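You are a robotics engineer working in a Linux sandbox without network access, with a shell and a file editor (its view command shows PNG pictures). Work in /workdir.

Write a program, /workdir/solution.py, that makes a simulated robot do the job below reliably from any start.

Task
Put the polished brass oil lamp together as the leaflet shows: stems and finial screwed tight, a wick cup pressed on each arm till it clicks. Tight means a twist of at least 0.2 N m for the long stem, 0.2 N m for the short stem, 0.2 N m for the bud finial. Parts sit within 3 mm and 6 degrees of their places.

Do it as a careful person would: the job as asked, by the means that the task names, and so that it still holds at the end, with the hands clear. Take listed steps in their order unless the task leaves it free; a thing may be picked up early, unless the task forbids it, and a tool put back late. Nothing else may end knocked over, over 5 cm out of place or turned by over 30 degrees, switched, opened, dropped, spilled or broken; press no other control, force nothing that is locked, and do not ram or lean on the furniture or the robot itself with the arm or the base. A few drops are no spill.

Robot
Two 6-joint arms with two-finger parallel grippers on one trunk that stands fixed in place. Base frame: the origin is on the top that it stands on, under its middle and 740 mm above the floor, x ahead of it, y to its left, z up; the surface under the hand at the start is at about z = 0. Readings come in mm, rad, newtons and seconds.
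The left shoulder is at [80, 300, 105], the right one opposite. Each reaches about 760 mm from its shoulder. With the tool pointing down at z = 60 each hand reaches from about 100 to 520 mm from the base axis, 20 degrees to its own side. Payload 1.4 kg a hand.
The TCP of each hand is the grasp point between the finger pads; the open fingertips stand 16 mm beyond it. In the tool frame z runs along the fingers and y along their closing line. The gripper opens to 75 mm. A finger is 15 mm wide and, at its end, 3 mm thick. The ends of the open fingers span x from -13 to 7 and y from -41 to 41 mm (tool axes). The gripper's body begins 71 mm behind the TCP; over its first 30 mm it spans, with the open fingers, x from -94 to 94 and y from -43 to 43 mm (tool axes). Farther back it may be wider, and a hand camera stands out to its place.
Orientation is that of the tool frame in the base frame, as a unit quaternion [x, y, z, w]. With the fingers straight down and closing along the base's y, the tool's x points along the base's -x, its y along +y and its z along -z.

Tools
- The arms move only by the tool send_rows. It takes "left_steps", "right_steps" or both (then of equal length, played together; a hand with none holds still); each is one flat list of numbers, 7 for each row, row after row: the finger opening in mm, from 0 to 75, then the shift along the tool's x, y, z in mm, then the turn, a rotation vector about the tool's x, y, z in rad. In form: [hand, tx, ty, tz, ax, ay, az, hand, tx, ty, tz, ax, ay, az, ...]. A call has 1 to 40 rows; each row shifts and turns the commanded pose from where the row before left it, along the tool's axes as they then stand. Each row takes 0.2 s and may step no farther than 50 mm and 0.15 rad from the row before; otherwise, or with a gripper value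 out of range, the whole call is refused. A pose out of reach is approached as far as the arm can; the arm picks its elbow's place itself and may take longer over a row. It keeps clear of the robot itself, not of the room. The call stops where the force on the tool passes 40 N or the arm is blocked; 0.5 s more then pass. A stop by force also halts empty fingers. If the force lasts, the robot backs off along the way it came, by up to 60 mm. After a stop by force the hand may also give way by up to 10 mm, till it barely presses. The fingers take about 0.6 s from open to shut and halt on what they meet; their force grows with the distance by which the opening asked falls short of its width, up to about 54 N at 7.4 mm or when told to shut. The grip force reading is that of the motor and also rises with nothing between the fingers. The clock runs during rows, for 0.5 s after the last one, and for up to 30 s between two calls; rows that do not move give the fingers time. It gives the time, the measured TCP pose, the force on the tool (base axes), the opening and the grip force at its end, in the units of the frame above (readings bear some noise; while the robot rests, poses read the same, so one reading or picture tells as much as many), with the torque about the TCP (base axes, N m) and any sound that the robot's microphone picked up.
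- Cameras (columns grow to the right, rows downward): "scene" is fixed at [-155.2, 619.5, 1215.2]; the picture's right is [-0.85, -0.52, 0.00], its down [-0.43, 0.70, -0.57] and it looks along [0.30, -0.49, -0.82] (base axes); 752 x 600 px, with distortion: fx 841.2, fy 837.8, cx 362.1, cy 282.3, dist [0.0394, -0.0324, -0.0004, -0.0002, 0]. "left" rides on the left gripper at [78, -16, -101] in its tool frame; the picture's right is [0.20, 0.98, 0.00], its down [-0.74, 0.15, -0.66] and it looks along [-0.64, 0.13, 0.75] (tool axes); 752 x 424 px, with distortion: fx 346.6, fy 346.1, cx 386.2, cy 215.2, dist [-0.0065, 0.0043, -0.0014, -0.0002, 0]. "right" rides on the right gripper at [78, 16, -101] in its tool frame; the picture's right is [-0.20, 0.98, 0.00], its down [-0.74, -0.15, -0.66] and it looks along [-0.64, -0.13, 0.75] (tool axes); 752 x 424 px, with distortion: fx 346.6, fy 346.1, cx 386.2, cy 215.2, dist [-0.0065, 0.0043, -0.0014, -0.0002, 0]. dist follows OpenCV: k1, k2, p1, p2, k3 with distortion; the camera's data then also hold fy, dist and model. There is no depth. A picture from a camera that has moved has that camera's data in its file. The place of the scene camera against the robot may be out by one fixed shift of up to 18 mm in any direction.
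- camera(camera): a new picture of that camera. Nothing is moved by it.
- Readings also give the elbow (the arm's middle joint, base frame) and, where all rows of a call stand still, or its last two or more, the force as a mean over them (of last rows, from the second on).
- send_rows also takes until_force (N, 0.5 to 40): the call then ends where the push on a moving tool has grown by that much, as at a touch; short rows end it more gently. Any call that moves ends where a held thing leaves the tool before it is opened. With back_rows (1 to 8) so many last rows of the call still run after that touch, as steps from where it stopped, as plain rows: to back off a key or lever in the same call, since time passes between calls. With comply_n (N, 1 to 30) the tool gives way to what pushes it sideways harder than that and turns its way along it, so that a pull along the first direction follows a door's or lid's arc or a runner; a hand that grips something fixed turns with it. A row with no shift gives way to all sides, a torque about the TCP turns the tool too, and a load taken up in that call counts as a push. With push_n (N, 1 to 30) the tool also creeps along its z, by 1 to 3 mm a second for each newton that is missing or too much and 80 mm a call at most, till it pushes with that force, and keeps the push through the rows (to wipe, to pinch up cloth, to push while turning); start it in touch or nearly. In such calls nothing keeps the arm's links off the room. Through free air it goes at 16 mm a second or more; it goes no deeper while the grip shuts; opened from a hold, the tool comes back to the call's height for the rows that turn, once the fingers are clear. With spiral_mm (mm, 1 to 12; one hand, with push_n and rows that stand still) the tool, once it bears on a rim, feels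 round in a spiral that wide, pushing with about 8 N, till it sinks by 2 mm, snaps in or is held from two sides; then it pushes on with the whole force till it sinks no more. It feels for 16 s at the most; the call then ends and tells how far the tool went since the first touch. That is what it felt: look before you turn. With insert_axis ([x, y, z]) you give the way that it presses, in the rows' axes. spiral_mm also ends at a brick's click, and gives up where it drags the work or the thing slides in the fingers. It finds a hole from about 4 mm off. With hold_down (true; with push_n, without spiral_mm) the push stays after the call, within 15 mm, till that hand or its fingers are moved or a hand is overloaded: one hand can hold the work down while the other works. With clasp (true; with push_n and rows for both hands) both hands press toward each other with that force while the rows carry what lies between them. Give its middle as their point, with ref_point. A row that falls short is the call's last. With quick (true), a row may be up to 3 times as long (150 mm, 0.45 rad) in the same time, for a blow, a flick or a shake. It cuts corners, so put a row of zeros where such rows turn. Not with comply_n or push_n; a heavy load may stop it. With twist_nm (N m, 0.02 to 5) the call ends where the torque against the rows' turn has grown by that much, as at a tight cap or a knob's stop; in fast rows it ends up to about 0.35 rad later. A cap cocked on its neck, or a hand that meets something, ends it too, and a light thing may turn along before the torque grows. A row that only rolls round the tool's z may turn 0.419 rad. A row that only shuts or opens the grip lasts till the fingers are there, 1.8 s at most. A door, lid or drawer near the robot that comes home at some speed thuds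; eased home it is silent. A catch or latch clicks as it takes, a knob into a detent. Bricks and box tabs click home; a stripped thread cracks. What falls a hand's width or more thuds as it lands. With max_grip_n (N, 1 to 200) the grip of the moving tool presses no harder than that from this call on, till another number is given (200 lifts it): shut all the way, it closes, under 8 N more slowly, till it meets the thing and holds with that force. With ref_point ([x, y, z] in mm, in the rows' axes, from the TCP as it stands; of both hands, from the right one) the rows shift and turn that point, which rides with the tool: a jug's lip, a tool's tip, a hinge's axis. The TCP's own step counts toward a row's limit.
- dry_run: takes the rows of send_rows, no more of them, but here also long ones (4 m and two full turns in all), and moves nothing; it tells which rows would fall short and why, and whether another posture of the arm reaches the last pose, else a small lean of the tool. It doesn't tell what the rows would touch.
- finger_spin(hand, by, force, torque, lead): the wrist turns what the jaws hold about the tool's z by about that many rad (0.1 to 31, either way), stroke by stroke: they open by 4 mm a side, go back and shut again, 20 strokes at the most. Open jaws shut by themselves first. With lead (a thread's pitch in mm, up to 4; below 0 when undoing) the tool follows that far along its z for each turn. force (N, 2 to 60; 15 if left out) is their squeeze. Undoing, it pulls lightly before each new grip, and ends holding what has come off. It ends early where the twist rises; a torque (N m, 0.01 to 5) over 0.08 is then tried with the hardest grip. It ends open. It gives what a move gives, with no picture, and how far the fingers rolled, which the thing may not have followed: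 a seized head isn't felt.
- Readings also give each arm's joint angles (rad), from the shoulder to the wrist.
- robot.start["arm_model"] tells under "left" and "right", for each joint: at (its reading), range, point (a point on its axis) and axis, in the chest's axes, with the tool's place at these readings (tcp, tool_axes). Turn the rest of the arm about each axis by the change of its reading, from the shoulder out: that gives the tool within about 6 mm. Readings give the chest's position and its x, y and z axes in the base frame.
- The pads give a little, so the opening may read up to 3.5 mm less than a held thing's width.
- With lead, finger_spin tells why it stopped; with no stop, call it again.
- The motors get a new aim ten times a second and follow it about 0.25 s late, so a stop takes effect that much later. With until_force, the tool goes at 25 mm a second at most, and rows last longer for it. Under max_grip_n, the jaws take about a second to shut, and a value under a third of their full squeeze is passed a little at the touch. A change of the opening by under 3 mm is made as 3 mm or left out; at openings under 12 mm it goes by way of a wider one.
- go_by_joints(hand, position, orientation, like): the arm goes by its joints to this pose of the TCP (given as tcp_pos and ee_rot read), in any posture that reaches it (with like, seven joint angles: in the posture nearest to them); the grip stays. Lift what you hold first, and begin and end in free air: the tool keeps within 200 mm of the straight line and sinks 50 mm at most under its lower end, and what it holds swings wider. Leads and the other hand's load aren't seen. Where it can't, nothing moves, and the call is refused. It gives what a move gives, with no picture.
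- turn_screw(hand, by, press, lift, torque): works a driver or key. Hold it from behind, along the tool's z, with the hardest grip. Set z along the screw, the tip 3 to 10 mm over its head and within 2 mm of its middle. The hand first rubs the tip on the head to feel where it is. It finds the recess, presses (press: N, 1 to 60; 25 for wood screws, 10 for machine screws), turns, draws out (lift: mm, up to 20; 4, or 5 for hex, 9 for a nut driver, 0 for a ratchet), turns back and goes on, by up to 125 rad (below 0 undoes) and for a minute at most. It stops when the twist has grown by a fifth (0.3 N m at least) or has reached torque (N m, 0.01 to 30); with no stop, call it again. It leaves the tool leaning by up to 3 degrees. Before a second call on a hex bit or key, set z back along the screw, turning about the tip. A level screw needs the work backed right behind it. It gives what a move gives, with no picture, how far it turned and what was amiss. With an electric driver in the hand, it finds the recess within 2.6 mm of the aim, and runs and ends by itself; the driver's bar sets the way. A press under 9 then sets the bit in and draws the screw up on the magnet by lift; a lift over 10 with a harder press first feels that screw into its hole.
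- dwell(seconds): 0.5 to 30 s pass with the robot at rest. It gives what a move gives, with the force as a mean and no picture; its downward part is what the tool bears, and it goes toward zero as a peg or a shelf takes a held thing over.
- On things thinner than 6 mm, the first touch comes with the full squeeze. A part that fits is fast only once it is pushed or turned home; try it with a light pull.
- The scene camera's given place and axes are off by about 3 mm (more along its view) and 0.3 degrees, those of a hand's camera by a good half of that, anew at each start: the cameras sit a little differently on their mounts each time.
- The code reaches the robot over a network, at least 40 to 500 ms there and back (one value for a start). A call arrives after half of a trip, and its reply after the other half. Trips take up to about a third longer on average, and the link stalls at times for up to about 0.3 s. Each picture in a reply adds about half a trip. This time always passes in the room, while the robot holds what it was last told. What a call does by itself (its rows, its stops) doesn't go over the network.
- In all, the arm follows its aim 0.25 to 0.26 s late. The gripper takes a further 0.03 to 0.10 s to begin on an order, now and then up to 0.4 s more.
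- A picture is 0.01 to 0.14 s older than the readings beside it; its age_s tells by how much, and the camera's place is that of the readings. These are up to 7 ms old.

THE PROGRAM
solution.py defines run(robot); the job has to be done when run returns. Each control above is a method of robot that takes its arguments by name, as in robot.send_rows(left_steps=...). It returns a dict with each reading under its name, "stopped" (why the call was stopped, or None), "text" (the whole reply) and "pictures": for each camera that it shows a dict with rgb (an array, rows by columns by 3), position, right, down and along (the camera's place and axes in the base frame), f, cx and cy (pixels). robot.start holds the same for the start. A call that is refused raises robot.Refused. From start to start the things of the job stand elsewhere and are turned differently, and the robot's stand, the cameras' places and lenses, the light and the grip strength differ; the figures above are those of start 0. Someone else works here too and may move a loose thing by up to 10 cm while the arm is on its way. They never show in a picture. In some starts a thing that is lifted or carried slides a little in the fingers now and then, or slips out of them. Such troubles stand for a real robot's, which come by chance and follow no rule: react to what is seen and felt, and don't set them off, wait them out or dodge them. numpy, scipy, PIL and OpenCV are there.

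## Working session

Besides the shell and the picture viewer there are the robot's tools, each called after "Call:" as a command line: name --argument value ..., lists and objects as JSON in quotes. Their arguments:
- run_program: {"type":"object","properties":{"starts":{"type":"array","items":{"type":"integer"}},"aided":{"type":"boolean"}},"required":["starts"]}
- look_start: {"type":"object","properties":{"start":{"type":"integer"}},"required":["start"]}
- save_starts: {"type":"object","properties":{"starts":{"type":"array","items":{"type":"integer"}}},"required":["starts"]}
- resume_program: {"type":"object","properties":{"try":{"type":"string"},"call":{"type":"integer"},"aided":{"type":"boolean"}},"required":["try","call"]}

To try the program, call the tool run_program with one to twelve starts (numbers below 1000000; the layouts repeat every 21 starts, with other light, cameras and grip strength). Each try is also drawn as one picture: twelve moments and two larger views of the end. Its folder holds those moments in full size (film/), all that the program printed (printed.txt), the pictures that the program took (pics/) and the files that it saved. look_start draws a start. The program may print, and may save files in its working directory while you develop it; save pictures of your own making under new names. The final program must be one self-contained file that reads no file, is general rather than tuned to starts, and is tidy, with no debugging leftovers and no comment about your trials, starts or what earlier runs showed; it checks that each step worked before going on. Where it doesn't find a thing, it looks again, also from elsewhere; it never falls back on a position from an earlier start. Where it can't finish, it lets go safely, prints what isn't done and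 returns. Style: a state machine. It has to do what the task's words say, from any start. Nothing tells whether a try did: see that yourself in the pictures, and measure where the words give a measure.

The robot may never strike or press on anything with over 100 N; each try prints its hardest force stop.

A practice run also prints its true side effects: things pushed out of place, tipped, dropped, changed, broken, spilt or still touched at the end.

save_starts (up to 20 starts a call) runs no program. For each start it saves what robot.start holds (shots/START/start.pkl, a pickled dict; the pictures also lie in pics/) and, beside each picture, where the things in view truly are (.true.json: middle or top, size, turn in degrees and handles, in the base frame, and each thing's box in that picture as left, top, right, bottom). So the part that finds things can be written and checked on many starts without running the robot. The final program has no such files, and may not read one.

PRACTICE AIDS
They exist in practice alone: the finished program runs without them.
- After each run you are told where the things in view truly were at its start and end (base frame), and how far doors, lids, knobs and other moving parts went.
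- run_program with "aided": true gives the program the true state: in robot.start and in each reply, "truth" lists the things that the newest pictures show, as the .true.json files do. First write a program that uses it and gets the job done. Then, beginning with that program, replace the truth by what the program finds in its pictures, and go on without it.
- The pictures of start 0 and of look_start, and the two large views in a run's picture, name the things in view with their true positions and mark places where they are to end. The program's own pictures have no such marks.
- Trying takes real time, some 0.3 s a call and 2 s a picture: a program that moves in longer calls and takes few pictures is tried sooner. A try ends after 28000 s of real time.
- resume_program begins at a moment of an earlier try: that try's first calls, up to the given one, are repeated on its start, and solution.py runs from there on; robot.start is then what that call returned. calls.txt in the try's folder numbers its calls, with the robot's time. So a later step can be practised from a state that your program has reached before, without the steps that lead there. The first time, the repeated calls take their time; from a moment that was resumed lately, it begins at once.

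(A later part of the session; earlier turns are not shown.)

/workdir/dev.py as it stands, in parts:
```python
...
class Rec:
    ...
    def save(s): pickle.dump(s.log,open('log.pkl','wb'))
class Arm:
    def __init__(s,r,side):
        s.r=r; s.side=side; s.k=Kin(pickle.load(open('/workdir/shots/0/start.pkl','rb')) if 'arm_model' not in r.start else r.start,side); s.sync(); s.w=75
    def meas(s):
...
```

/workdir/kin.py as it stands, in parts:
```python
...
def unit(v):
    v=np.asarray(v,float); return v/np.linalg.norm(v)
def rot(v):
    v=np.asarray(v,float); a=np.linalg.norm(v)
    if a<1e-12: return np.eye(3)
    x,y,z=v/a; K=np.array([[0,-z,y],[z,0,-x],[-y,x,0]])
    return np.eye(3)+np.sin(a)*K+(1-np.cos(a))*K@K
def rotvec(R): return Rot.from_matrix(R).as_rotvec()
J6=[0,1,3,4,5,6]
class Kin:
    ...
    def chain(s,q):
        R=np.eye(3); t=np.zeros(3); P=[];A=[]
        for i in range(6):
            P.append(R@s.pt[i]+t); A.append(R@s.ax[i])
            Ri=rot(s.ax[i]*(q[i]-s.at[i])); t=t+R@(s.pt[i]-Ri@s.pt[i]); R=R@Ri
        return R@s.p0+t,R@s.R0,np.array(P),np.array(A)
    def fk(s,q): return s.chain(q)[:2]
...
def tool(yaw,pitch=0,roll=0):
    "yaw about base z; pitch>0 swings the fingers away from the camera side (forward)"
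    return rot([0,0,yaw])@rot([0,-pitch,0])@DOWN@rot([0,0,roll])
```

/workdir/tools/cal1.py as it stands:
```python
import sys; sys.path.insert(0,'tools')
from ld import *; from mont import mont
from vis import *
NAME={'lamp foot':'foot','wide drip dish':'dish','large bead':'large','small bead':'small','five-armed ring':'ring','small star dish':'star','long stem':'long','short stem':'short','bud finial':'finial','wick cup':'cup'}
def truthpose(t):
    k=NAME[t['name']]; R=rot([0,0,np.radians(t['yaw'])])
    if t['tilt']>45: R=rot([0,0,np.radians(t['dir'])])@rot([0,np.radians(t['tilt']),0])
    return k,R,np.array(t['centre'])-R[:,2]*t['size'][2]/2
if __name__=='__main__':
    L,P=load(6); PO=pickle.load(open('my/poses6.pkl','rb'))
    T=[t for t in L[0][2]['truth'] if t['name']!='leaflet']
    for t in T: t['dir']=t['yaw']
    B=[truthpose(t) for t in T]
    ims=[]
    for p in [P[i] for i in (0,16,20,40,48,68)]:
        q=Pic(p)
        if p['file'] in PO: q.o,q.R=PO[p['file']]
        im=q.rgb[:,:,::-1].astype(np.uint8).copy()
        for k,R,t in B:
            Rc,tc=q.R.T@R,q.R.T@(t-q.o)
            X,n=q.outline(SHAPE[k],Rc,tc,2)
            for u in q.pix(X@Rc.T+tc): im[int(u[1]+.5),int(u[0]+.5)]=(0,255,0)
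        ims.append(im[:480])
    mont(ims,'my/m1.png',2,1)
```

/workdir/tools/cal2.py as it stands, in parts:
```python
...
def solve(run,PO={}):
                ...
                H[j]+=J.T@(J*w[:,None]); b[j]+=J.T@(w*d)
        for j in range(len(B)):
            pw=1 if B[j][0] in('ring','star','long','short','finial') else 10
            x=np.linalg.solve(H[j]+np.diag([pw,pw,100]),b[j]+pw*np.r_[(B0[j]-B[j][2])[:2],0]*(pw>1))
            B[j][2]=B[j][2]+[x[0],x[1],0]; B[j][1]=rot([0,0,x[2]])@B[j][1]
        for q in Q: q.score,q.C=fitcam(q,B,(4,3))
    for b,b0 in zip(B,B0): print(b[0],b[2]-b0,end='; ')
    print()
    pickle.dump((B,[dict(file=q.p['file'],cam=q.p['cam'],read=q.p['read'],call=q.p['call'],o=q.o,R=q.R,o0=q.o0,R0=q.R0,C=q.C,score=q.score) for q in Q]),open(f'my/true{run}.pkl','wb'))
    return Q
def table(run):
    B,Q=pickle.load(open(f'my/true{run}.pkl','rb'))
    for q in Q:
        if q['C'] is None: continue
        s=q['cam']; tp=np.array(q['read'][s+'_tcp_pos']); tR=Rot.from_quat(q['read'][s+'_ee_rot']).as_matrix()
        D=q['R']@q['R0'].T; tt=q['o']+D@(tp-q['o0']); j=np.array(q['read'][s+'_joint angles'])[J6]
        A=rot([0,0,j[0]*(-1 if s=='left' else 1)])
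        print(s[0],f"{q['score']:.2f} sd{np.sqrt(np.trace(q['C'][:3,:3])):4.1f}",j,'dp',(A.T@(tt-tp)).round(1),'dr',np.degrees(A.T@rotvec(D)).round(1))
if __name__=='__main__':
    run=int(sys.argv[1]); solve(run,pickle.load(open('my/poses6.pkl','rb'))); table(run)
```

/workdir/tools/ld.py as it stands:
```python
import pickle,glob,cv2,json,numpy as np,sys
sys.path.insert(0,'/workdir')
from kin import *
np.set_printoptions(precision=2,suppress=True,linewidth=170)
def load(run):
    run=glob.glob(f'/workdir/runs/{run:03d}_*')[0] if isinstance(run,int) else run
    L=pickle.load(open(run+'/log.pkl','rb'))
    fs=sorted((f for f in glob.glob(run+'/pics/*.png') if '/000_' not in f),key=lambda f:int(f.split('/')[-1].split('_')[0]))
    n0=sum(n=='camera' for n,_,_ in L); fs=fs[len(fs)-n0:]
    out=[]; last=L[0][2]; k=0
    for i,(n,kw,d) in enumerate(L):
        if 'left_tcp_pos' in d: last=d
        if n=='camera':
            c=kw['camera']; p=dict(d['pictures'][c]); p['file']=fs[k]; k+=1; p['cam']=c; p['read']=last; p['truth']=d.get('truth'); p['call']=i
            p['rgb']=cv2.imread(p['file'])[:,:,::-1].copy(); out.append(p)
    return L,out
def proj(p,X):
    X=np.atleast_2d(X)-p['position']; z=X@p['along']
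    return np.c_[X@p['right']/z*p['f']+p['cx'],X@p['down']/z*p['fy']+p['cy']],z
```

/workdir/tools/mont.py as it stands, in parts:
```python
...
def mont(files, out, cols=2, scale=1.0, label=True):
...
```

```bash
cd /workdir && cat > tools/cal3.py <<'EOF'
import sys; sys.path.insert(0,'tools')
from ld import *
from scipy.optimize import least_squares
S0=pickle.load(open('shots/0/start.pkl','rb')); K={s:Kin(S0,s) for s in ('left','right')}
def grav(k,q):
    p,R,P,A=k.chain(q)
    M=[(1,1.2,(P[1]+P[2])/2),(2,1.0,(P[2]+P[3])/2),(3,0.45,(P[3]+P[4])/2),(4,0.4,P[5]),(5,0.8,p+R@[-35,0,-90])]
    return np.array([sum(np.cross(c-P[i],[0,0,-9.81*m])@A[i] for j,m,c in M if j>=i) for i in range(6)])/1000
def design(k,q,o):
    p,R,P,A=k.chain(q); J=np.r_[np.cross(A,o-P).T,A.T]; I=np.eye(3); Z=0*I
    G={'off':(J,0.05),'base':(np.r_[I,Z],20),'baserot':(np.r_[np.cross(I,o-P[0]).T,I][:,:2],0.02),'mount':(np.r_[R,Z],2),'mountrot':(np.r_[Z,R],0.004),
       'sag':(J*grav(k,q),0.02),'scale':(J*(q-k.at),0.03),'toolrot':(np.r_[np.cross(R.T,o-p).T,R],.05),'tool':(np.r_[R,Z],15)}
    return G
def fit(Q,s,names,verbose=False):
    A=[];b=[];raw=[]
    for q in Q:
        G=design(K[s],np.array(q['read'][s+'_joint angles'])[J6],q['o0'])
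        a=np.hstack([G[n][0]*G[n][1] for n in names]); y=np.r_[q['o']-q['o0'],rotvec(q['R']@q['R0'].T)]
        W=np.linalg.inv(np.linalg.cholesky(q['C']+np.diag([.4**2]*3+[.002**2]*3)))
        A.append(W@a); b.append(W@y); raw.append((a,y))
    A=np.vstack(A); b=np.concatenate(b); w=np.ones(len(b))
    for it in range(8):
        x=np.linalg.solve(A.T@(A*w[:,None])+np.eye(A.shape[1]),A.T@(w*b)); r=(A@x-b).reshape(-1,6); w=np.repeat(1/(1+(r**2).mean(1)/4),6)
    E=np.array([y-a@x for a,y in raw])
    print(s,names,'chi %.2f'%np.median(np.sqrt((r**2).mean(1))),'med',np.median(np.abs(E[:,:3]),0),np.degrees(np.median(np.abs(E[:,3:]),0)))
    i=0;o=''
    for n in names:
        m=G[n][0].shape[1]; v=x[i:i+m]*G[n][1]; i+=m; o+=f" {n}{v if G[n][1]>=1 else np.degrees(v)}"
    if verbose: print('    ',o)
    return E
if __name__=='__main__':
  for run in sys.argv[1:]:
    B,Q=pickle.load(open(f'my/true{run}.pkl','rb'))
    for s in K:
        q=[x for x in Q if x['cam']==s and x['score']>0.33]
        fit(q,s,['off','mount','mountrot'])
        fit(q,s,['off','base','mount','mountrot'],1)
        fit(q,s,['off','base','sag','mount','mountrot'],1)
        fit(q,s,['off','base','scale','mount','mountrot'],1)
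        fit(q,s,['off','base','sag','scale','baserot','tool','toolrot'],1)
EOF
python3 tools/cal3.py 6
```

```text
left ['off', 'mount', 'mountrot'] chi 4.75 med [3.28 4.96 2.59] [0.63 0.58 0.24]
left ['off', 'base', 'mount', 'mountrot'] chi 2.43 med [0.93 1.18 0.91] [0.61 0.57 0.25]
      off[-0.26 -0.12  0.21 -3.83 -0.14  1.6 ] base[-13.98   2.01   1.12] mount[-1.33  0.59 -2.25] mountrot[-0.27 -0.17 -0.03]
left ['off', 'base', 'sag', 'mount', 'mountrot'] chi 2.44 med [1.36 1.54 0.82] [0.54 0.55 0.21]
      off[-0.29 -0.86  0.   -3.83 -0.1   1.56] base[-14.03   1.45   2.55] sag[ 0.    0.08  0.02  0.54  0.06 -0.04] mount[-1.11  0.96  0.35] mountrot[-0.16 -0.02 -0.04]
left ['off', 'base', 'scale', 'mount', 'mountrot'] chi 2.23 med [1.39 1.6  0.87] [0.66 0.48 0.22]
      off[-0.37 -0.24  0.13 -3.52 -0.1   1.6 ] base[-13.34   1.38   0.75] scale[ 0.15  0.46 -0.16 -0.56 -0.12  0.34] mount[-1.43  0.68 -0.58] mountrot[-0.2  -0.17 -0.03]
left ['off', 'base', 'sag', 'scale', 'baserot', 'tool', 'toolrot'] chi 1.50 med [1.17 1.12 0.77] [0.22 0.25 0.12]
      off[-0.11  0.32  0.88 -3.53 -0.27  0.89] base[-14.41   2.09  -2.47] sag[ 0.    0.08 -0.18  0.35 -0.44 -0.02] scale[-0.17 -0.01 -0.14 -0.22 -0.59 -0.01] baserot[-0.17 -1.48] tool[-2.81  1.61 -2.05] toolrot[ 0.12 -0.07 -0.94]
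right ['off', 'mount', 'mountrot'] chi 5.06 med [2.51 4.12 1.88] [0.53 0.47 0.6 ]
right ['off', 'base', 'mount', 'mountrot'] chi 2.43 med [1.63 1.39 2.29] [0.42 0.58 0.55]
      off[ 0.06 -0.14  0.09  2.58  0.05  2.52] base[ 9.94 -2.63 -6.4 ] mount[ 4.69  2.28 -2.47] mountrot[ 0.19 -0.81 -0.03]
right ['off', 'base', 'sag', 'mount', 'mountrot'] chi 2.28 med [1.49 1.61 2.38] [0.43 0.53 0.55]
      off[ 0.02 -0.92  0.8   2.71  0.04  2.46] base[10.33 -2.36 -8.75] sag[ 0.    0.07 -0.11 -0.03 -0.36  0.  ] mount[ 3.75  2.47 -3.72] mountrot[ 0.21 -0.61 -0.04]
right ['off', 'base', 'scale', 'mount', 'mountrot'] chi 2.31 med [1.72 1.62 2.27] [0.47 0.56 0.49]
      off[-0.07 -0.42  0.7   2.36 -0.    2.47] base[11.16 -2.06 -7.34] scale[ 0.19  0.47 -0.11  0.25  0.45 -0.18] mount[ 4.22  2.44 -4.11] mountrot[ 0.22 -0.54 -0.03]
right ['off', 'base', 'sag', 'scale', 'baserot', 'tool', 'toolrot'] chi 1.37 med [1.79 1.94 0.93] [0.48 0.26 0.53]
      off[-0.11  0.84  0.86  2.34 -0.25  1.26] base[10.52 -2.54 -5.75] sag[ 0.   -0.   -0.08  0.43  0.21  0.01] scale[ 0.1   0.3  -0.18 -0.16 -0.64 -0.03] baserot[ 0.11 -1.54] tool[ 2.83  2.6  -1.15] toolrot[ 0.09 -0.75  1.19]
```

```bash
cd /workdir
cat > arm.py <<'EOF'
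import numpy as np, pickle
from kin import *
from dev import Rec
class Arm:
    def __init__(s,r,side,cal=None):
        s.r=r; s.side=side; s.sg=1 if side=='left' else -1
        s.k=Kin(pickle.load(open('/workdir/shots/0/start.pkl','rb')),side); s.w=75
        s.cal=np.zeros(12) if cal is None else np.array(cal); s.base=np.array([60,300.*s.sg,64])
        s.sync()
    def q(s): return np.array(s.r.last[s.side+'_joint angles'])[J6]
    def read(s):
        d=s.r.last; return np.array(d[s.side+'_tcp_pos']),Rot.from_quat(d[s.side+'_ee_rot']).as_matrix()
    def force(s): return np.array(s.r.last[s.side+'_contact_force'])
    def width(s): return s.r.last[s.side+'_gripper_width']
    def sync(s): s.qc=s.q()
    def true(s,q=None):
        p,R=s.k.fk((s.q() if q is None else q)+s.cal[:6]); B=rot(s.cal[9:12])
        return B@(p-s.base)+s.base+s.cal[6:9],B@R
    def cmd(s): return s.true(s.qc)
    def ik(s,p,R,q=None):
        B=rot(s.cal[9:12]); p=B.T@(np.array(p,float)-s.base-s.cal[6:9])+s.base; R=B.T@R
        rng=s.k.rng; s.k.rng=rng+s.cal[:6,None]
        q1,e=s.k.ik(p,R,(s.qc if q is None else q)+s.cal[:6],0.01)
        if e>0.5: q1,e=s.k.ik(p,R,None,0.01)
        s.k.rng=rng
        return q1-s.cal[:6] if e<0.5 else None
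    def rows(s,qs,ws=None):
        pp,RR=s.k.fk(s.qc); rows=[]
        for i,q in enumerate(qs):
            a,b=s.k.fk(q); rows+=[s.w if ws is None else ws[i],*(RR.T@(a-pp)),*rotvec(RR.T@b)]; pp,RR=a,b
        s.qc=qs[-1]
        return [float(x) for x in rows]
    def send(s,qs,ws=None,quiet=False,**kw):
        d=s.r.send_rows(**{s.side+'_steps':s.rows(qs,ws)},**kw)
        if not quiet: s.show(d)
        return d
    def show(s,d):
        p,R=s.true(); pc,Rc=s.cmd()
        ex=[l for l in d['text'].split('\n') if not l.startswith(('t:','left_','right_','chest')) and 'joints allow' not in l]
        print(len(s.r.log)-1,s.side[0],d['t'],'at',p.round(1),'err',(p-pc).round(1),np.degrees(rotvec(R@Rc.T)).round(1),'F',d[s.side+'_contact_force'],d[s.side+'_wrist_torque'],'w',d[s.side+'_gripper_width'],d[s.side+'_gripper_force'],*ex)
    def goj(s,p,R,mm=40,rad=0.12,**kw):
        q0=s.qc; q1=s.ik(p,R)
        if q1 is None: raise RuntimeError(f'unreachable {s.side} {p}')
        for n in range(1,80):
            qs=[q0+(q1-q0)*i/n for i in range(n+1)]; P=[s.k.fk(q) for q in qs]
            if all(np.linalg.norm(a[0]-b[0])<mm and np.linalg.norm(rotvec(a[1].T@b[1]))<rad for a,b in zip(P,P[1:])): break
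        for i in range(1,n+1,40): d=s.send(qs[i:i+40],**kw)
        return d
    def go(s,p,R=None,mm=15,rad=0.1,still=0,**kw):
        p0,R0=s.cmd(); R=R0 if R is None else R; p=np.array(p,float); v=rotvec(R@R0.T)
        n=max(1,int(np.ceil(max(np.linalg.norm(p-p0)/mm,np.linalg.norm(v)/rad)))); qs=[]; q=s.qc
        for i in range(1,n+1):
            q=s.ik(p0+(p-p0)*i/n,rot(v*i/n)@R0,q)
            if q is None: raise RuntimeError(f'unreachable {s.side} {p}')
            qs.append(q)
        return s.send(qs+[q]*still,**kw)
    def grip(s,w,n=1,**kw):
        s.w=w; return s.send([s.qc]*n,**kw)
EOF
python3 - <<'EOF'
import sys; sys.path.insert(0,'tools')
from cal3 import *
B,Q=pickle.load(open(f'my/true6.pkl','rb'))
for s in K:
    q=[x for x in Q if x['cam']==s and x['score']>0.33]
    fit(q,s,['off','base','baserot','mount','mountrot'],1)
EOF
```

```text
left ['off', 'base', 'baserot', 'mount', 'mountrot'] chi 1.69 med [1.04 1.43 1.16] [0.35 0.2  0.11]
      off[-0.34  0.97  0.25 -4.   -0.42  1.65] base[-14.31   2.04  -0.92] baserot[-0.12 -1.43] mount[-2.32  1.95 -3.46] mountrot[-0.03 -0.11 -0.06]
right ['off', 'base', 'baserot', 'mount', 'mountrot'] chi 1.54 med [1.58 2.06 1.12] [0.57 0.26 0.55]
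      off[-0.07  1.01  0.16  2.36 -0.3   2.45] base[ 9.78 -2.96 -8.02] baserot[ 0.11 -1.56] mount[ 3.77  1.68 -3.28] mountrot[ 0.09 -0.61 -0.02]
```

```bash
cd /workdir && cat > exp.py <<'EOF'
from arm import *
rad=np.radians
CAL0={'left':np.r_[rad([-0.34,0.97,0.25,-4,-0.42,1.65]),-14.3,2,-0.9,rad([-0.12,-1.43,0])],'right':np.r_[rad([-0.07,1.01,0.16,2.36,-0.3,2.45]),9.8,-3,-8,rad([0.11,-1.56,0])]}
T0=pickle.load(open('/workdir/runs/006_start0/log.pkl','rb'))[0][2]['truth']
Z=np.array([0,0,1.])
def thing(n,T=T0): return [t for t in T if n in t['name']][0]
def look(a,target,yaw,dist,pitch=50,below=0):
    R=tool(rad(yaw),rad(pitch)); cam=np.array([78,-16*a.sg,-101.]); along=R@unit(-cam)
    return np.array(target)+below*Z-along*dist-R@cam,R
def say(r,*names):
    for t in r.last['truth']:
        if any(n in t['name'] for n in names): print('    TRUE',t['name'],t['centre'],'yaw',t['yaw'],'tilt',t['tilt'],{k:v for k,v in t.items() if k not in('name','centre','yaw','tilt','size')})
EOF
cat > solution.py <<'EOF'
import sys,os
sys.path.insert(0,'/workdir')
from exp import *
def run(robot):
    r=Rec(robot)
    try:
        A={s:Arm(r,s,CAL0[s]) for s in CAL0}; L,Rr=A['left'],A['right']
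        S=np.array([330,0,220.])
        for side,name,h in [('left','drip',17),('left','large',14),('left','small bead',14),('left','star',20),('left','long',8),('left','short',8),('right','ring',26),('right','cup',17),('right','finial',8)]:
            a=A[side]; o=A['right' if side=='left' else 'left']; t=thing(name); c=np.array(t['centre']); print('====',name)
            az=np.arctan2(c[1]-300*a.sg,c[0]-60)
            if t['tilt']>45:
                yaw=rad(t['yaw']); p=c+(h-t['size'][2]/2)*np.array([np.cos(yaw),np.sin(yaw),0]); p[2]=20; R=tool(yaw,rad(0)); p2=90
            else: p=np.r_[c[:2],h]; R=tool(az if name!='ring' else rad(3),rad(35)); p2=35
            a.w=60 if name not in('star','ring') else 45
            a.goj(np.r_[p[:2],130 if name not in('short','finial') else 190],R if name not in('short','finial') else tool(az,0.5))
            a.goj(p+50*Z,R); r.camera(camera=side); a.go(p); r.camera(camera=side)
            a.grip(0); r.camera(camera=side); say(r,name); a.go(p+50*Z,still=3); say(r,name); r.camera(camera=side)
            a.goj(np.r_[p[:2],190],tool(az,0.7))
            for hy,oy,dist in ((-85,85,175),(-50,40,175)):
                if name in('ring','drip'): dist+=55
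                o.goj(*look(o,S,oy*a.sg,dist+30))
                a.goj(S,tool(rad(hy*a.sg),rad(p2)))
                o.goj(*look(o,S,oy*a.sg,dist+(10 if name=='star' else 0)))
                r.camera(camera=o.side); say(r,name)
            r.camera(camera=side)
            o.goj([250,300*o.sg,200],tool(0,0.7))
            a.goj(np.r_[p[:2],190],tool(az,0.7)); a.goj(p+50*Z,R); a.go(p+1*Z); a.grip(45 if name!='large' else 60); a.go(p+50*Z); a.w=75
            a.goj(np.r_[p[:2],190],tool(az,0.7))
            a.goj([250,300*a.sg,200],tool(0,0.7))
    finally:
        r.save()
EOF
```

```text
(no output)
```

Call:
run_program --starts '[0]' --aided true

```text
start 0: the program ran to its end; ended at 419 s after 243 calls; force stops 0; side effects: lp stem is still touched; picture: runs/007_start0/film.png
truly, at the start (base frame, mm): lamp foot middle [322.0, 39.0, 46.0], turned -5.0 degrees; wide drip dish middle [280.0, 282.0, 10.0], turned -4.0 degrees; large bead middle [391.0, 246.0, 14.0], turned 72.0 degrees; five-armed ring middle [468.0, -250.0, 12.0], turned -15.0 degrees; small bead middle [521.0, 40.0, 10.0], turned 86.0 degrees; small star dish middle [494.0, 138.0, 11.0], turned 105.0 degrees; long stem middle [86.0, 106.0, 14.0], turned -46.0 degrees; short stem middle [291.0, -87.0, 13.0], turned -163.0 degrees; bud finial middle [456.0, -431.0, 13.0], turned -61.0 degrees; wick cup middle [321.0, -250.0, 11.0], turned 125.0 degrees; wick cup middle [146.0, -51.0, 11.0], turned 23.0 degrees; wick cup middle [225.0, -223.0, 11.0], turned -63.0 degrees; wick cup middle [366.0, -472.0, 11.0], turned 112.0 degrees; wick cup middle [299.0, -389.0, 11.0], turned 164.0 degrees; leaflet middle [689.0, -51.0, 133.0], turned -88.0 degrees
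truly, at the end (base frame, mm): lamp foot middle [322.0, 39.0, 46.0], turned -5.0 degrees; wide drip dish middle [277.0, 281.0, 10.0], turned -3.0 degrees; large bead middle [388.0, 244.0, 14.0], turned 70.0 degrees; five-armed ring middle [468.0, -250.0, 12.0], turned -15.0 degrees; small bead middle [519.0, 38.0, 10.0], turned 84.0 degrees; small star dish middle [491.0, 136.0, 11.0], turned 104.0 degrees; long stem middle [46.0, 176.0, 53.0], turned 122.0 degrees; bud finial middle [456.0, -431.0, 13.0], turned -61.0 degrees; wick cup middle [321.0, -250.0, 11.0], turned 125.0 degrees; wick cup middle [146.0, -51.0, 11.0], turned 23.0 degrees; wick cup middle [225.0, -223.0, 11.0], turned -63.0 degrees; wick cup middle [366.0, -472.0, 11.0], turned 112.0 degrees; wick cup middle [299.0, -389.0, 11.0], turned 164.0 degrees
 346.4] err [ -90.7 -137.3  123.3] [-11.8  -4.3  -0. ] F [2.2, -0.9, 2.5] [0.03, 0.01, -0.05] w 74.7 0.1 stops so far: 1
228 r 391.3 at [379.2 -67.4 242.2] err [ 49.2 -67.4  22.2] [ -2.   -6.6 -16.6] F [1.3, 0.3, 1.3] [-0.04, 0.03, -0.01] w 0.0 41.4 stops so far: 1
229 l 392.4 at [230.4 -89.5 350.4] err [ -89.8 -134.9  128.5] [-11.8  -4.6   0. ] F [-1.1, 1.7, -0.2] [0.02, 0.01, -0.05] w 74.7 0.2 stops so far: 1
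    TRUE bud finial [456.0, -431.0, 13.0] yaw -61.0 tilt 93 {'foot_top_z': [-2.0, 29.0]}
231 l 395.5 at [176.2 -95.6 342.1] err [ -89.6 -137.   119. ] [-11.5  -4.1  -0. ] F [0.5, -0.9, 1.8] [0.04, 0.01, -0.02] w 74.7 0.1 stops so far: 1
232 r 397.6 at [378.6 -65.7 241.9] err [ 48.6 -65.7  21.9] [ -2.4  -7.2 -16.1] F [1.9, -0.2, 0.6] [0.01, 0.0, 0.05] w 0.0 41.3 stops so far: 1
233 l 398.8 at [ 194.7 -107.9  348.4] err [ -96.4 -133.1  126.5] [-11.6  -4.4   0.3] F [0.3, 1.4, -2.4] [-0.02, -0.03, 0.02] w 74.7 0.1 left hand out of reach, approached as far as the arm can: row 1 (row 1: the arm would meet the other arm; short by 6.0 mm and 0.0 rad) stops so far: 1
    TRUE bud finial [456.0, -431.0, 13.0] yaw -61.0 tilt 93 {'foot_top_z': [-2.0, 29.0]}
236 l 402.6 at [160.6 139.6 272.6] err [ -89.4 -160.4   72.6] [-13.8  -3.7  -1.7] F [1.3, 0.4, 1.1] [0.0, -0.02, -0.03] w 74.7 0.3 left hand out of reach, approached as far as the arm can: row 9 (row 9: joint 4 at its end (1 is at the shoulder); short by 8.0 mm and 0.017 rad) stops so far: 1
237 r 406.3 at [ 374.9 -498.7  231.8] err [-71.9 -84.3  41.8] [ -1.9  -6.9 -16.7] F [-1.5, 1.1, -3.3] [-0.03, 0.0, -0.03] w 0.0 41.7 stops so far: 1
238 r 409.1 at [ 388.6 -505.4  115.1] err [-58.2 -91.   45.1] [ -2.   -7.  -16.6] F [-3.4, 3.5, -2.4] [0.0, -0.01, 0.06] w 0.0 41.6 stops so far: 1
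239 r 410.9 at [ 394.8 -508.3   66.9] err [-52.  -93.9  45.9] [ -1.9  -6.9 -16.7] F [0.2, 0.4, 1.0] [-0.04, 0.06, 0.01] w 0.0 41.8 stops so far: 1
240 r 412.4 at [ 393.8 -507.5   64.1] err [-53.  -93.1  43.1] [ -1.7  -6.5 -16.8] F [-0.8, -0.1, 0.2] [-0.01, 0.0, 0.03] w 44.6 0.1 stops so far: 1
241 r 414.0 at [ 389.2 -505.1  110.7] err [-57.6 -90.7  40.7] [ -1.6  -6.4 -16.8] F [-1.9, 1.6, -1.3] [-0.01, -0.03, -0.02] w 44.6 0.1 stops so far: 1
242 r 416.7 at [ 374.9 -499.4  231.6] err [-71.9 -85.   41.6] [ -1.4  -6.6 -16.8] F [1.1, -0.5, 1.9] [0.03, 0.03, 0.01] w 74.7 0.1 stops so far: 1
243 r 419.0 at [ 220.3 -333.3  219.1] err [-29.7 -33.3  19.1] [ -2.3  -7.1 -16.8] F [0.0, 0.0, 0.9] [0.02, 0.02, 0.09] w 74.7 0.1 stops so far: 1
```

```bash
cd /workdir && grep -E "====|TRUE|reach|stopped|sound| [0-9]{2}\.[0-9]$" runs/007_start0/printed.txt | awk '!/stops so far: 1$/ || /stopped|reach/' | cut -c1-260 | awk 'NR<=8 || /====|TRUE|reach|stopped|sound/' | head -60; python3 - <<'EOF'
import sys; sys.path.insert(0,'tools')
from ld import *; from mont import mont
L,P=load(7)
ims=[p['rgb'][::-1,::-1,::-1][:,130:620].copy() for k in range(5) for p in [P[7*k+j] for j in (1,6,4,5)]]
mont(ims,'my/m1.jpg',4,0.95)
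EOF
```

```text
==== drip
6 l 7.5 at [281.1 281.2  19.4] err [ 1.1 -0.8  2.4] [-0.  -0.4  0. ] F [-1.7, 1.8, 1.6] [-0.08, -0.05, -0.04] w 23.6 54.0
    TRUE wide drip dish [280.0, 280.0, 10.0] yaw -3.0 tilt 0 {'foot_top_z': [0.0, 20.0]}
8 l 10.4 at [272.5 282.1  59.8] err [-7.5  0.1 -7.2] [0.1 2.1 0.1] F [-0.2, -0.1, -3.4] [0.03, 0.03, -0.03] w 23.6 53.8
    TRUE wide drip dish [271.0, 281.0, 51.0] yaw -3.0 tilt 3 {'foot_top_z': [38.0, 64.0]}
10 l 12.7 at [276.  281.2 180.7] err [-4.  -0.8 -9.3] [-0.1  2.4  0.1] F [-1.6, -0.3, -4.7] [0.02, -0.06, 0.01] w 23.6 53.7
12 l 20.4 at [329.5   4.4 211.4] err [-0.5  4.4 -8.6] [1.7 1.2 0.7] F [-3.7, 1.2, -5.8] [-0.02, -0.05, 0.02] w 23.6 54.4
    TRUE wide drip dish [328.0, 4.0, 202.0] yaw -83.0 tilt 3 {'foot_top_z': [188.0, 216.0]}
    TRUE wide drip dish [328.0, 4.0, 199.0] yaw -49.0 tilt 3 {'foot_top_z': [186.0, 213.0]}
==== large
    TRUE large bead [391.0, 243.0, 14.0] yaw 70.0 tilt 0 {'foot_top_z': [0.0, 28.0]}
    TRUE large bead [383.0, 245.0, 52.0] yaw 70.0 tilt 2 {'foot_top_z': [37.0, 67.0]}
    TRUE large bead [329.0, 5.0, 210.0] yaw -4.0 tilt 3 {'foot_top_z': [194.0, 225.0]}
    TRUE large bead [334.0, 7.0, 208.0] yaw 32.0 tilt 3 {'foot_top_z': [193.0, 223.0]}
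==== small bead
    TRUE small bead [520.0, 39.0, 10.0] yaw 85.0 tilt 1 {'foot_top_z': [0.0, 20.0]}
    TRUE small bead [516.0, 41.0, 44.0] yaw 85.0 tilt 2 {'foot_top_z': [33.0, 54.0]}
    TRUE small bead [331.0, 3.0, 208.0] yaw 29.0 tilt 2 {'foot_top_z': [197.0, 219.0]}
    TRUE small bead [333.0, 5.0, 207.0] yaw 65.0 tilt 1 {'foot_top_z': [197.0, 217.0]}
==== star
    TRUE small star dish [494.0, 136.0, 11.0] yaw 105.0 tilt 0 {'foot_top_z': [0.0, 22.0]}
    TRUE small star dish [488.0, 139.0, 47.0] yaw 105.0 tilt 2 {'foot_top_z': [34.0, 61.0]}
    TRUE small star dish [332.0, 0.0, 202.0] yaw 41.0 tilt 2 {'foot_top_z': [189.0, 215.0]}
    TRUE small star dish [330.0, 1.0, 201.0] yaw 75.0 tilt 2 {'foot_top_z': [188.0, 213.0]}
==== long
    TRUE long stem [86.0, 106.0, 14.0] yaw -48.0 tilt 92 {'foot_top_z': [-2.0, 30.0]}
    TRUE long stem [86.0, 108.0, 60.0] yaw -56.0 tilt 92 {'foot_top_z': [43.0, 77.0]}
    TRUE long stem [290.0, -27.0, 248.0] yaw 86.0 tilt 22 {'foot_top_z': [193.0, 302.0]}
124 l 205.7 at [287.  -17.9 196.9] err [-43.  -17.9 -23.1] [  4.3   1.2 -13.4] F [-1.5, 0.7, -1.2] [0.0, -0.06, -0.03] w 28.9 54.1 stops so far: 1 stopped in row 6 (left hand): the arm was blocked; the commanded pose is now the measured one
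    TRUE long stem [290.0, -24.0, 230.0] yaw 118.0 tilt 8 {'foot_top_z': [177.0, 284.0]}
130 l 216.3 at [ 56.5 170.8  68.4] err [ 0.7 33.5 -1.6] [  0.5  -1.8 -12.7] F [-0.1, 0.3, -2.2] [0.06, -0.01, -0.05] w 28.7 53.7 left hand out of reach, approached as far as the arm can: row 8 (row 8: the arm would meet the robot's body; short by 3.0 mm and 0.
131 l 217.4 at [ 56.8 171.9  67.9] err [ 1.1 34.6 46.9] [  0.8  -1.7 -12.5] F [0.0, -0.1, -1.3] [0.02, -0.04, 0.03] w 28.7 53.8 left hand out of reach, approached as far as the arm can: row 1 (row 1: the arm would meet the robot's body; short by 12.0 mm and 0.
==== short
137 l 232.9 at [271.6 -82.8 164.7] err [-44.7  -3.5  94.7] [-12.8  -0.5  33.1] F [0.8, -0.9, -0.2] [0.0, 0.04, 0.04] w 59.7 0.1 left hand out of reach, approached as far as the arm can: row 10 (row 10: joint 4 at its end (1 is at the shoulder); short by 6.0 mm
    TRUE short stem [291.0, -87.0, 13.0] yaw -163.0 tilt 92 {'foot_top_z': [-2.0, 28.0]}
    TRUE short stem [291.0, -87.0, 13.0] yaw -163.0 tilt 92 {'foot_top_z': [-2.0, 28.0]}
    TRUE short stem [291.0, -87.0, 13.0] yaw -163.0 tilt 92 {'foot_top_z': [-2.0, 28.0]}
    TRUE short stem [291.0, -87.0, 13.0] yaw -163.0 tilt 92 {'foot_top_z': [-2.0, 28.0]}
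162 l 281.5 at [164.3 111.5 274.2] err [ -85.7 -188.5   74.2] [-13.4  -3.3  -0.3] F [1.4, -0.1, 1.7] [-0.02, 0.01, -0.05] w 74.7 0.1 left hand out of reach, approached as far as the arm can: row 6 (row 6: joint 4 at its end (1 is at the shoulder); short by 9.0
==== ring
    TRUE five-armed ring [468.0, -250.0, 12.0] yaw -15.0 tilt 0 {'foot_top_z': [0.0, 24.0]}
    TRUE five-armed ring [468.0, -250.0, 12.0] yaw -15.0 tilt 0 {'foot_top_z': [0.0, 24.0]}
    TRUE five-armed ring [468.0, -250.0, 12.0] yaw -15.0 tilt 0 {'foot_top_z': [0.0, 24.0]}
    TRUE five-armed ring [468.0, -250.0, 12.0] yaw -15.0 tilt 0 {'foot_top_z': [0.0, 24.0]}
==== cup
    TRUE wick cup [321.0, -250.0, 11.0] yaw 125.0 tilt 0 {'foot_top_z': [0.0, 22.0]}
    TRUE wick cup [146.0, -51.0, 11.0] yaw 23.0 tilt 0 {'foot_top_z': [0.0, 22.0]}
    TRUE wick cup [225.0, -223.0, 11.0] yaw -63.0 tilt 0 {'foot_top_z': [0.0, 22.0]}
    TRUE wick cup [366.0, -472.0, 11.0] yaw 112.0 tilt 0 {'foot_top_z': [0.0, 22.0]}
    TRUE wick cup [299.0, -389.0, 11.0] yaw 164.0 tilt 0 {'foot_top_z': [0.0, 22.0]}
    TRUE wick cup [321.0, -250.0, 11.0] yaw 125.0 tilt 0 {'foot_top_z': [0.0, 22.0]}
    TRUE wick cup [146.0, -51.0, 11.0] yaw 23.0 tilt 0 {'foot_top_z': [0.0, 22.0]}
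    TRUE wick cup [225.0, -223.0, 11.0] yaw -63.0 tilt 0 {'foot_top_z': [0.0, 22.0]}
    TRUE wick cup [366.0, -472.0, 11.0] yaw 112.0 tilt 0 {'foot_top_z': [0.0, 22.0]}
    TRUE wick cup [299.0, -389.0, 11.0] yaw 164.0 tilt 0 {'foot_top_z': [0.0, 22.0]}
201 r 344.4 at [380.9 -69.6 243.6] err [ 50.9 -69.6  23.6] [ -2.   -7.3 -16.7] F [1.0, -1.2, 0.2] [-0.02, -0.04, -0.07] w 0.0 37.2 right hand out of reach, approached as far as the arm can: row 12 (row 12: the arm would meet the other arm; short by 10.0 mm and
202 l 345.5 at [230.9 -92.5 352.9] err [ -89.3 -137.8  131.1] [-11.7  -4.7   0.1] F [-0.3, 1.0, -1.6] [0.02, 0.05, 0.05] w 74.7 0.0 left hand out of reach, approached as far as the arm can: row 1 (row 1: the arm would meet the other arm; short by 30.0 mm and 0
    TRUE wick cup [321.0, -250.0, 11.0] yaw 125.0 tilt 0 {'foot_top_z': [0.0, 22.0]}
    TRUE wick cup [146.0, -51.0, 11.0] yaw 23.0 tilt 0 {'foot_top_z': [0.0, 22.0]}
    TRUE wick cup [225.0, -223.0, 11.0] yaw -63.0 tilt 0 {'foot_top_z': [0.0, 22.0]}
```

View /workdir/my/m1.jpg

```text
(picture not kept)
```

```bash
cd /workdir && sed -n '/==== large/,/==== small/p;/==== long/,/^125/p' runs/007_start0/printed.txt | grep -v TRUE| cut -c1-200; python3 - <<'EOF'
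import sys; sys.path.insert(0,'tools')
from ld import *; from mont import mont
L,P=load(7)
g=lambda im:(255*(im/255.)**0.5).astype(np.uint8)
ims=[g(P[5]['rgb'][::-1,::-1,::-1][0:330,150:480]),g(P[12]['rgb'][::-1,::-1,::-1][0:330,150:480]),g(cv2.imread('shots/6/pics/000_scene.png')[0:330,180:510]),g(cv2.imread('shots/4/pics/000_scene.png')[20:350,120:450])]
mont(ims,'my/m1.jpg',2,2.3)
EOF
```

```text
==== large
28 l 45.8 at [389.1 245.9 129.1] err [-1.9 -0.1 -0.9] [0.1 0.  0.4] F [-3.2, 1.1, -2.7] [0.02, -0.02, 0.03] w 60.0 0.0
29 l 47.1 at [392.1 244.3  66.2] err [ 1.1 -1.7  2.2] [ 0.1 -0.4  0.4] F [0.7, 0.5, 1.6] [0.03, 0.06, -0.02] w 60.0 0.0
31 l 49.5 at [390.2 246.   16.6] err [-0.8  0.   2.6] [ 0.1 -0.1  0.3] F [-1.8, 0.4, 4.9] [-0.18, 0.02, -0.08] w 59.9 0.0
33 l 51.9 at [391.  245.3  16.4] err [ 0.  -0.7  2.4] [-0.1 -0.3 -0.1] F [-0.6, 0.1, 1.7] [0.01, 0.04, -0.01] w 39.7 53.9
35 l 54.8 at [383.6 247.2  55.3] err [-7.4  1.2 -8.7] [ 0.4  2.  -0. ] F [-0.4, 0.1, -2.5] [0.03, -0.01, 0.02] w 39.5 54.0
37 l 57.1 at [386.  247.3 180.6] err [-5.   1.3 -9.4] [0.4 2.2 0. ] F [-0.2, -0.5, -4.3] [-0.02, -0.01, 0.03] w 39.5 53.5
38 r 60.6 at [312.4 -75.8 223.4] err [-1.6 -1.1  0.4] [-0.2  0.  -0.4] F [0.1, -1.2, -0.1] [-0.05, 0.11, 0.03] w 75.0 0.0
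39 l 64.0 at [328.6   4.4 213.3] err [-1.4  4.3 -6.6] [1.2 0.9 0.7] F [0.6, 0.8, -1.6] [0.06, -0.01, 0.01] w 39.5 54.1
40 r 65.0 at [320.4 -46.7 222. ] err [ 0.2 -1.4  0.1] [-0.1  0.3 -0.2] F [-1.2, -2.5, -1.1] [0.07, 0.0, 0.0] w 75.0 0.0
42 r 68.1 at [266.1 -42.4 223. ] err [ 0.2 -1.  -0.1] [-0.  -0.1 -0.1] F [1.0, 0.6, 2.3] [-0.06, 0.05, 0.0] w 75.0 0.1
43 l 70.2 at [328.7   2.7 211.2] err [-1.3  2.7 -8.8] [1.3 1.6 0.2] F [2.1, -2.7, 0.6] [0.05, 0.05, -0.05] w 39.5 54.2
44 r 71.3 at [287.8 -28.8 220.9] err [-3.3 -3.7 -1. ] [-0.2  0.3 -0.2] F [-4.5, -4.5, -4.0] [0.21, -0.21, -0.12] w 75.0 0.0
47 r 75.3 at [ 251.9 -300.7  199.6] err [ 1.9 -0.7 -0.4] [ 0.1 -0.1 -0.1] F [-0.2, 0.0, -3.2] [0.02, -0.03, -0.04] w 75.0 0.1
48 l 77.6 at [383.6 247.  184. ] err [-7.4  1.  -6. ] [ 0.5  2.2 -0.1] F [1.1, -1.6, -0.8] [0.01, 0.03, 0.03] w 39.5 54.4
49 l 79.3 at [383.1 246.7  57.6] err [-7.9  0.7 -6.4] [0.4 1.8 0.1] F [-3.0, 1.3, -4.0] [-0.01, -0.04, -0.04] w 39.5 53.5
50 l 81.0 at [388.4 246.1  16.9] err [-2.6  0.1  1.9] [0.1 0.6 0.3] F [-0.1, 0.4, 1.4] [0.01, 0.08, 0.02] w 39.5 53.2
51 l 82.2 at [389.6 245.9  16.9] err [-1.4 -0.1  1.9] [0.  0.2 0.3] F [0.4, -0.3, 1.3] [0.03, 0.03, -0.05] w 59.7 0.0
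52 l 84.0 at [389.4 245.9  61. ] err [-1.6 -0.1 -3. ] [0.1 0.1 0.3] F [-0.1, -0.2, -1.3] [-0.03, 0.0, 0.0] w 59.7 0.0
53 l 85.7 at [390.5 245.8 187.8] err [-0.5 -0.2 -2.2] [ 0.3  0.1 -0.1] F [-3.1, 1.2, -3.4] [-0.02, -0.07, -0.04] w 74.7 0.0
54 l 87.7 at [251.6 300.3 202.7] err [1.6 0.3 2.7] [ 0.1 -0.3 -0.1] F [1.0, -1.5, 1.0] [-0.01, -0.04, 0.05] w 74.7 0.0
==== small bead
==== long
109 l 180.2 at [ 57.6 138.8 127.7] err [ 1.8  1.5 -2.3] [ 0.3 -0.4 -0.2] F [1.5, 1.2, -1.3] [0.01, -0.04, 0.0] w 59.9 0.0
110 l 181.6 at [ 56.9 137.8  68.2] err [ 1.1  0.5 -1.8] [ 0.1 -0.4 -0. ] F [-0.6, -0.9, 0.6] [0.03, -0.04, -0.04] w 59.9 0.1
112 l 183.9 at [ 57.  136.8  19.4] err [ 1.2 -0.5 -0.6] [ 0.1 -0.4 -0.3] F [0.8, 1.4, 2.0] [0.04, -0.05, -0.03] w 59.9 0.1
114 l 185.9 at [ 56.4 137.2  18.6] err [ 0.7 -0.1 -1.4] [ 0.  -0.3 -0. ] F [0.5, -0.9, 0.4] [-0.01, -0.01, 0.0] w 28.9 54.1
116 l 188.7 at [ 55.9 138.2  65.4] err [ 0.1  0.9 -4.6] [ 0.5 -0.2 -0. ] F [-0.1, 0.3, -2.9] [0.03, 0.02, 0.0] w 28.9 54.3
118 l 191.9 at [ 54.9 142.5 182.3] err [-0.9  5.2 -7.7] [ 2.1  0.5 -0.3] F [2.4, -0.8, -0.7] [0.11, 0.0, -0.03] w 28.9 53.7
119 r 195.4 at [314.  -76.  221.7] err [ 0.1 -1.4 -1.3] [-0.1  0.1 -0.4] F [-2.8, -0.9, -3.2] [-0.03, -0.03, -0.1] w 75.0 0.1
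120 l 198.8 at [292.3  -7.6 213.1] err [-37.7  -7.7  -6.9] [  0.8  -0.1 -10.6] F [-7.9, -1.7, -0.4] [0.08, -0.48, -0.32] w 29.3 53.7
121 r 199.9 at [345.1 -50.  233.3] err [24.8 -4.7 11.4] [ 1.1 -5.  -3.3] F [3.8, -3.1, -0.1] [0.13, 0.48, 0.15] w 74.5 0.1
123 r 203.1 at [300.7 -61.7 235.4] err [ 34.8 -20.3  12.3] [-0.2 -6.  -9.5] F [11.4, -4.1, 3.1] [0.16, 0.31, -0.23] w 74.3 0.1
124 l 205.7 at [287.  -17.9 196.9] err [-43.  -17.9 -23.1] [  4.3   1.2 -13.4] F [-1.5, 0.7, -1.2] [0.0, -0.06, -0.03] w 28.9 54.1 stops so far: 1 stopped in row 6 (left hand): the arm was blocked; th
125 r 206.8 at [333.4 -73.1 237.2] err [ 42.3 -48.   15.4] [ -2.4  -6.9 -13.5] F [-1.1, -0.1, 0.3] [-0.02, 0.04, -0.02] w 75.0 0.1 stops so far: 1
```

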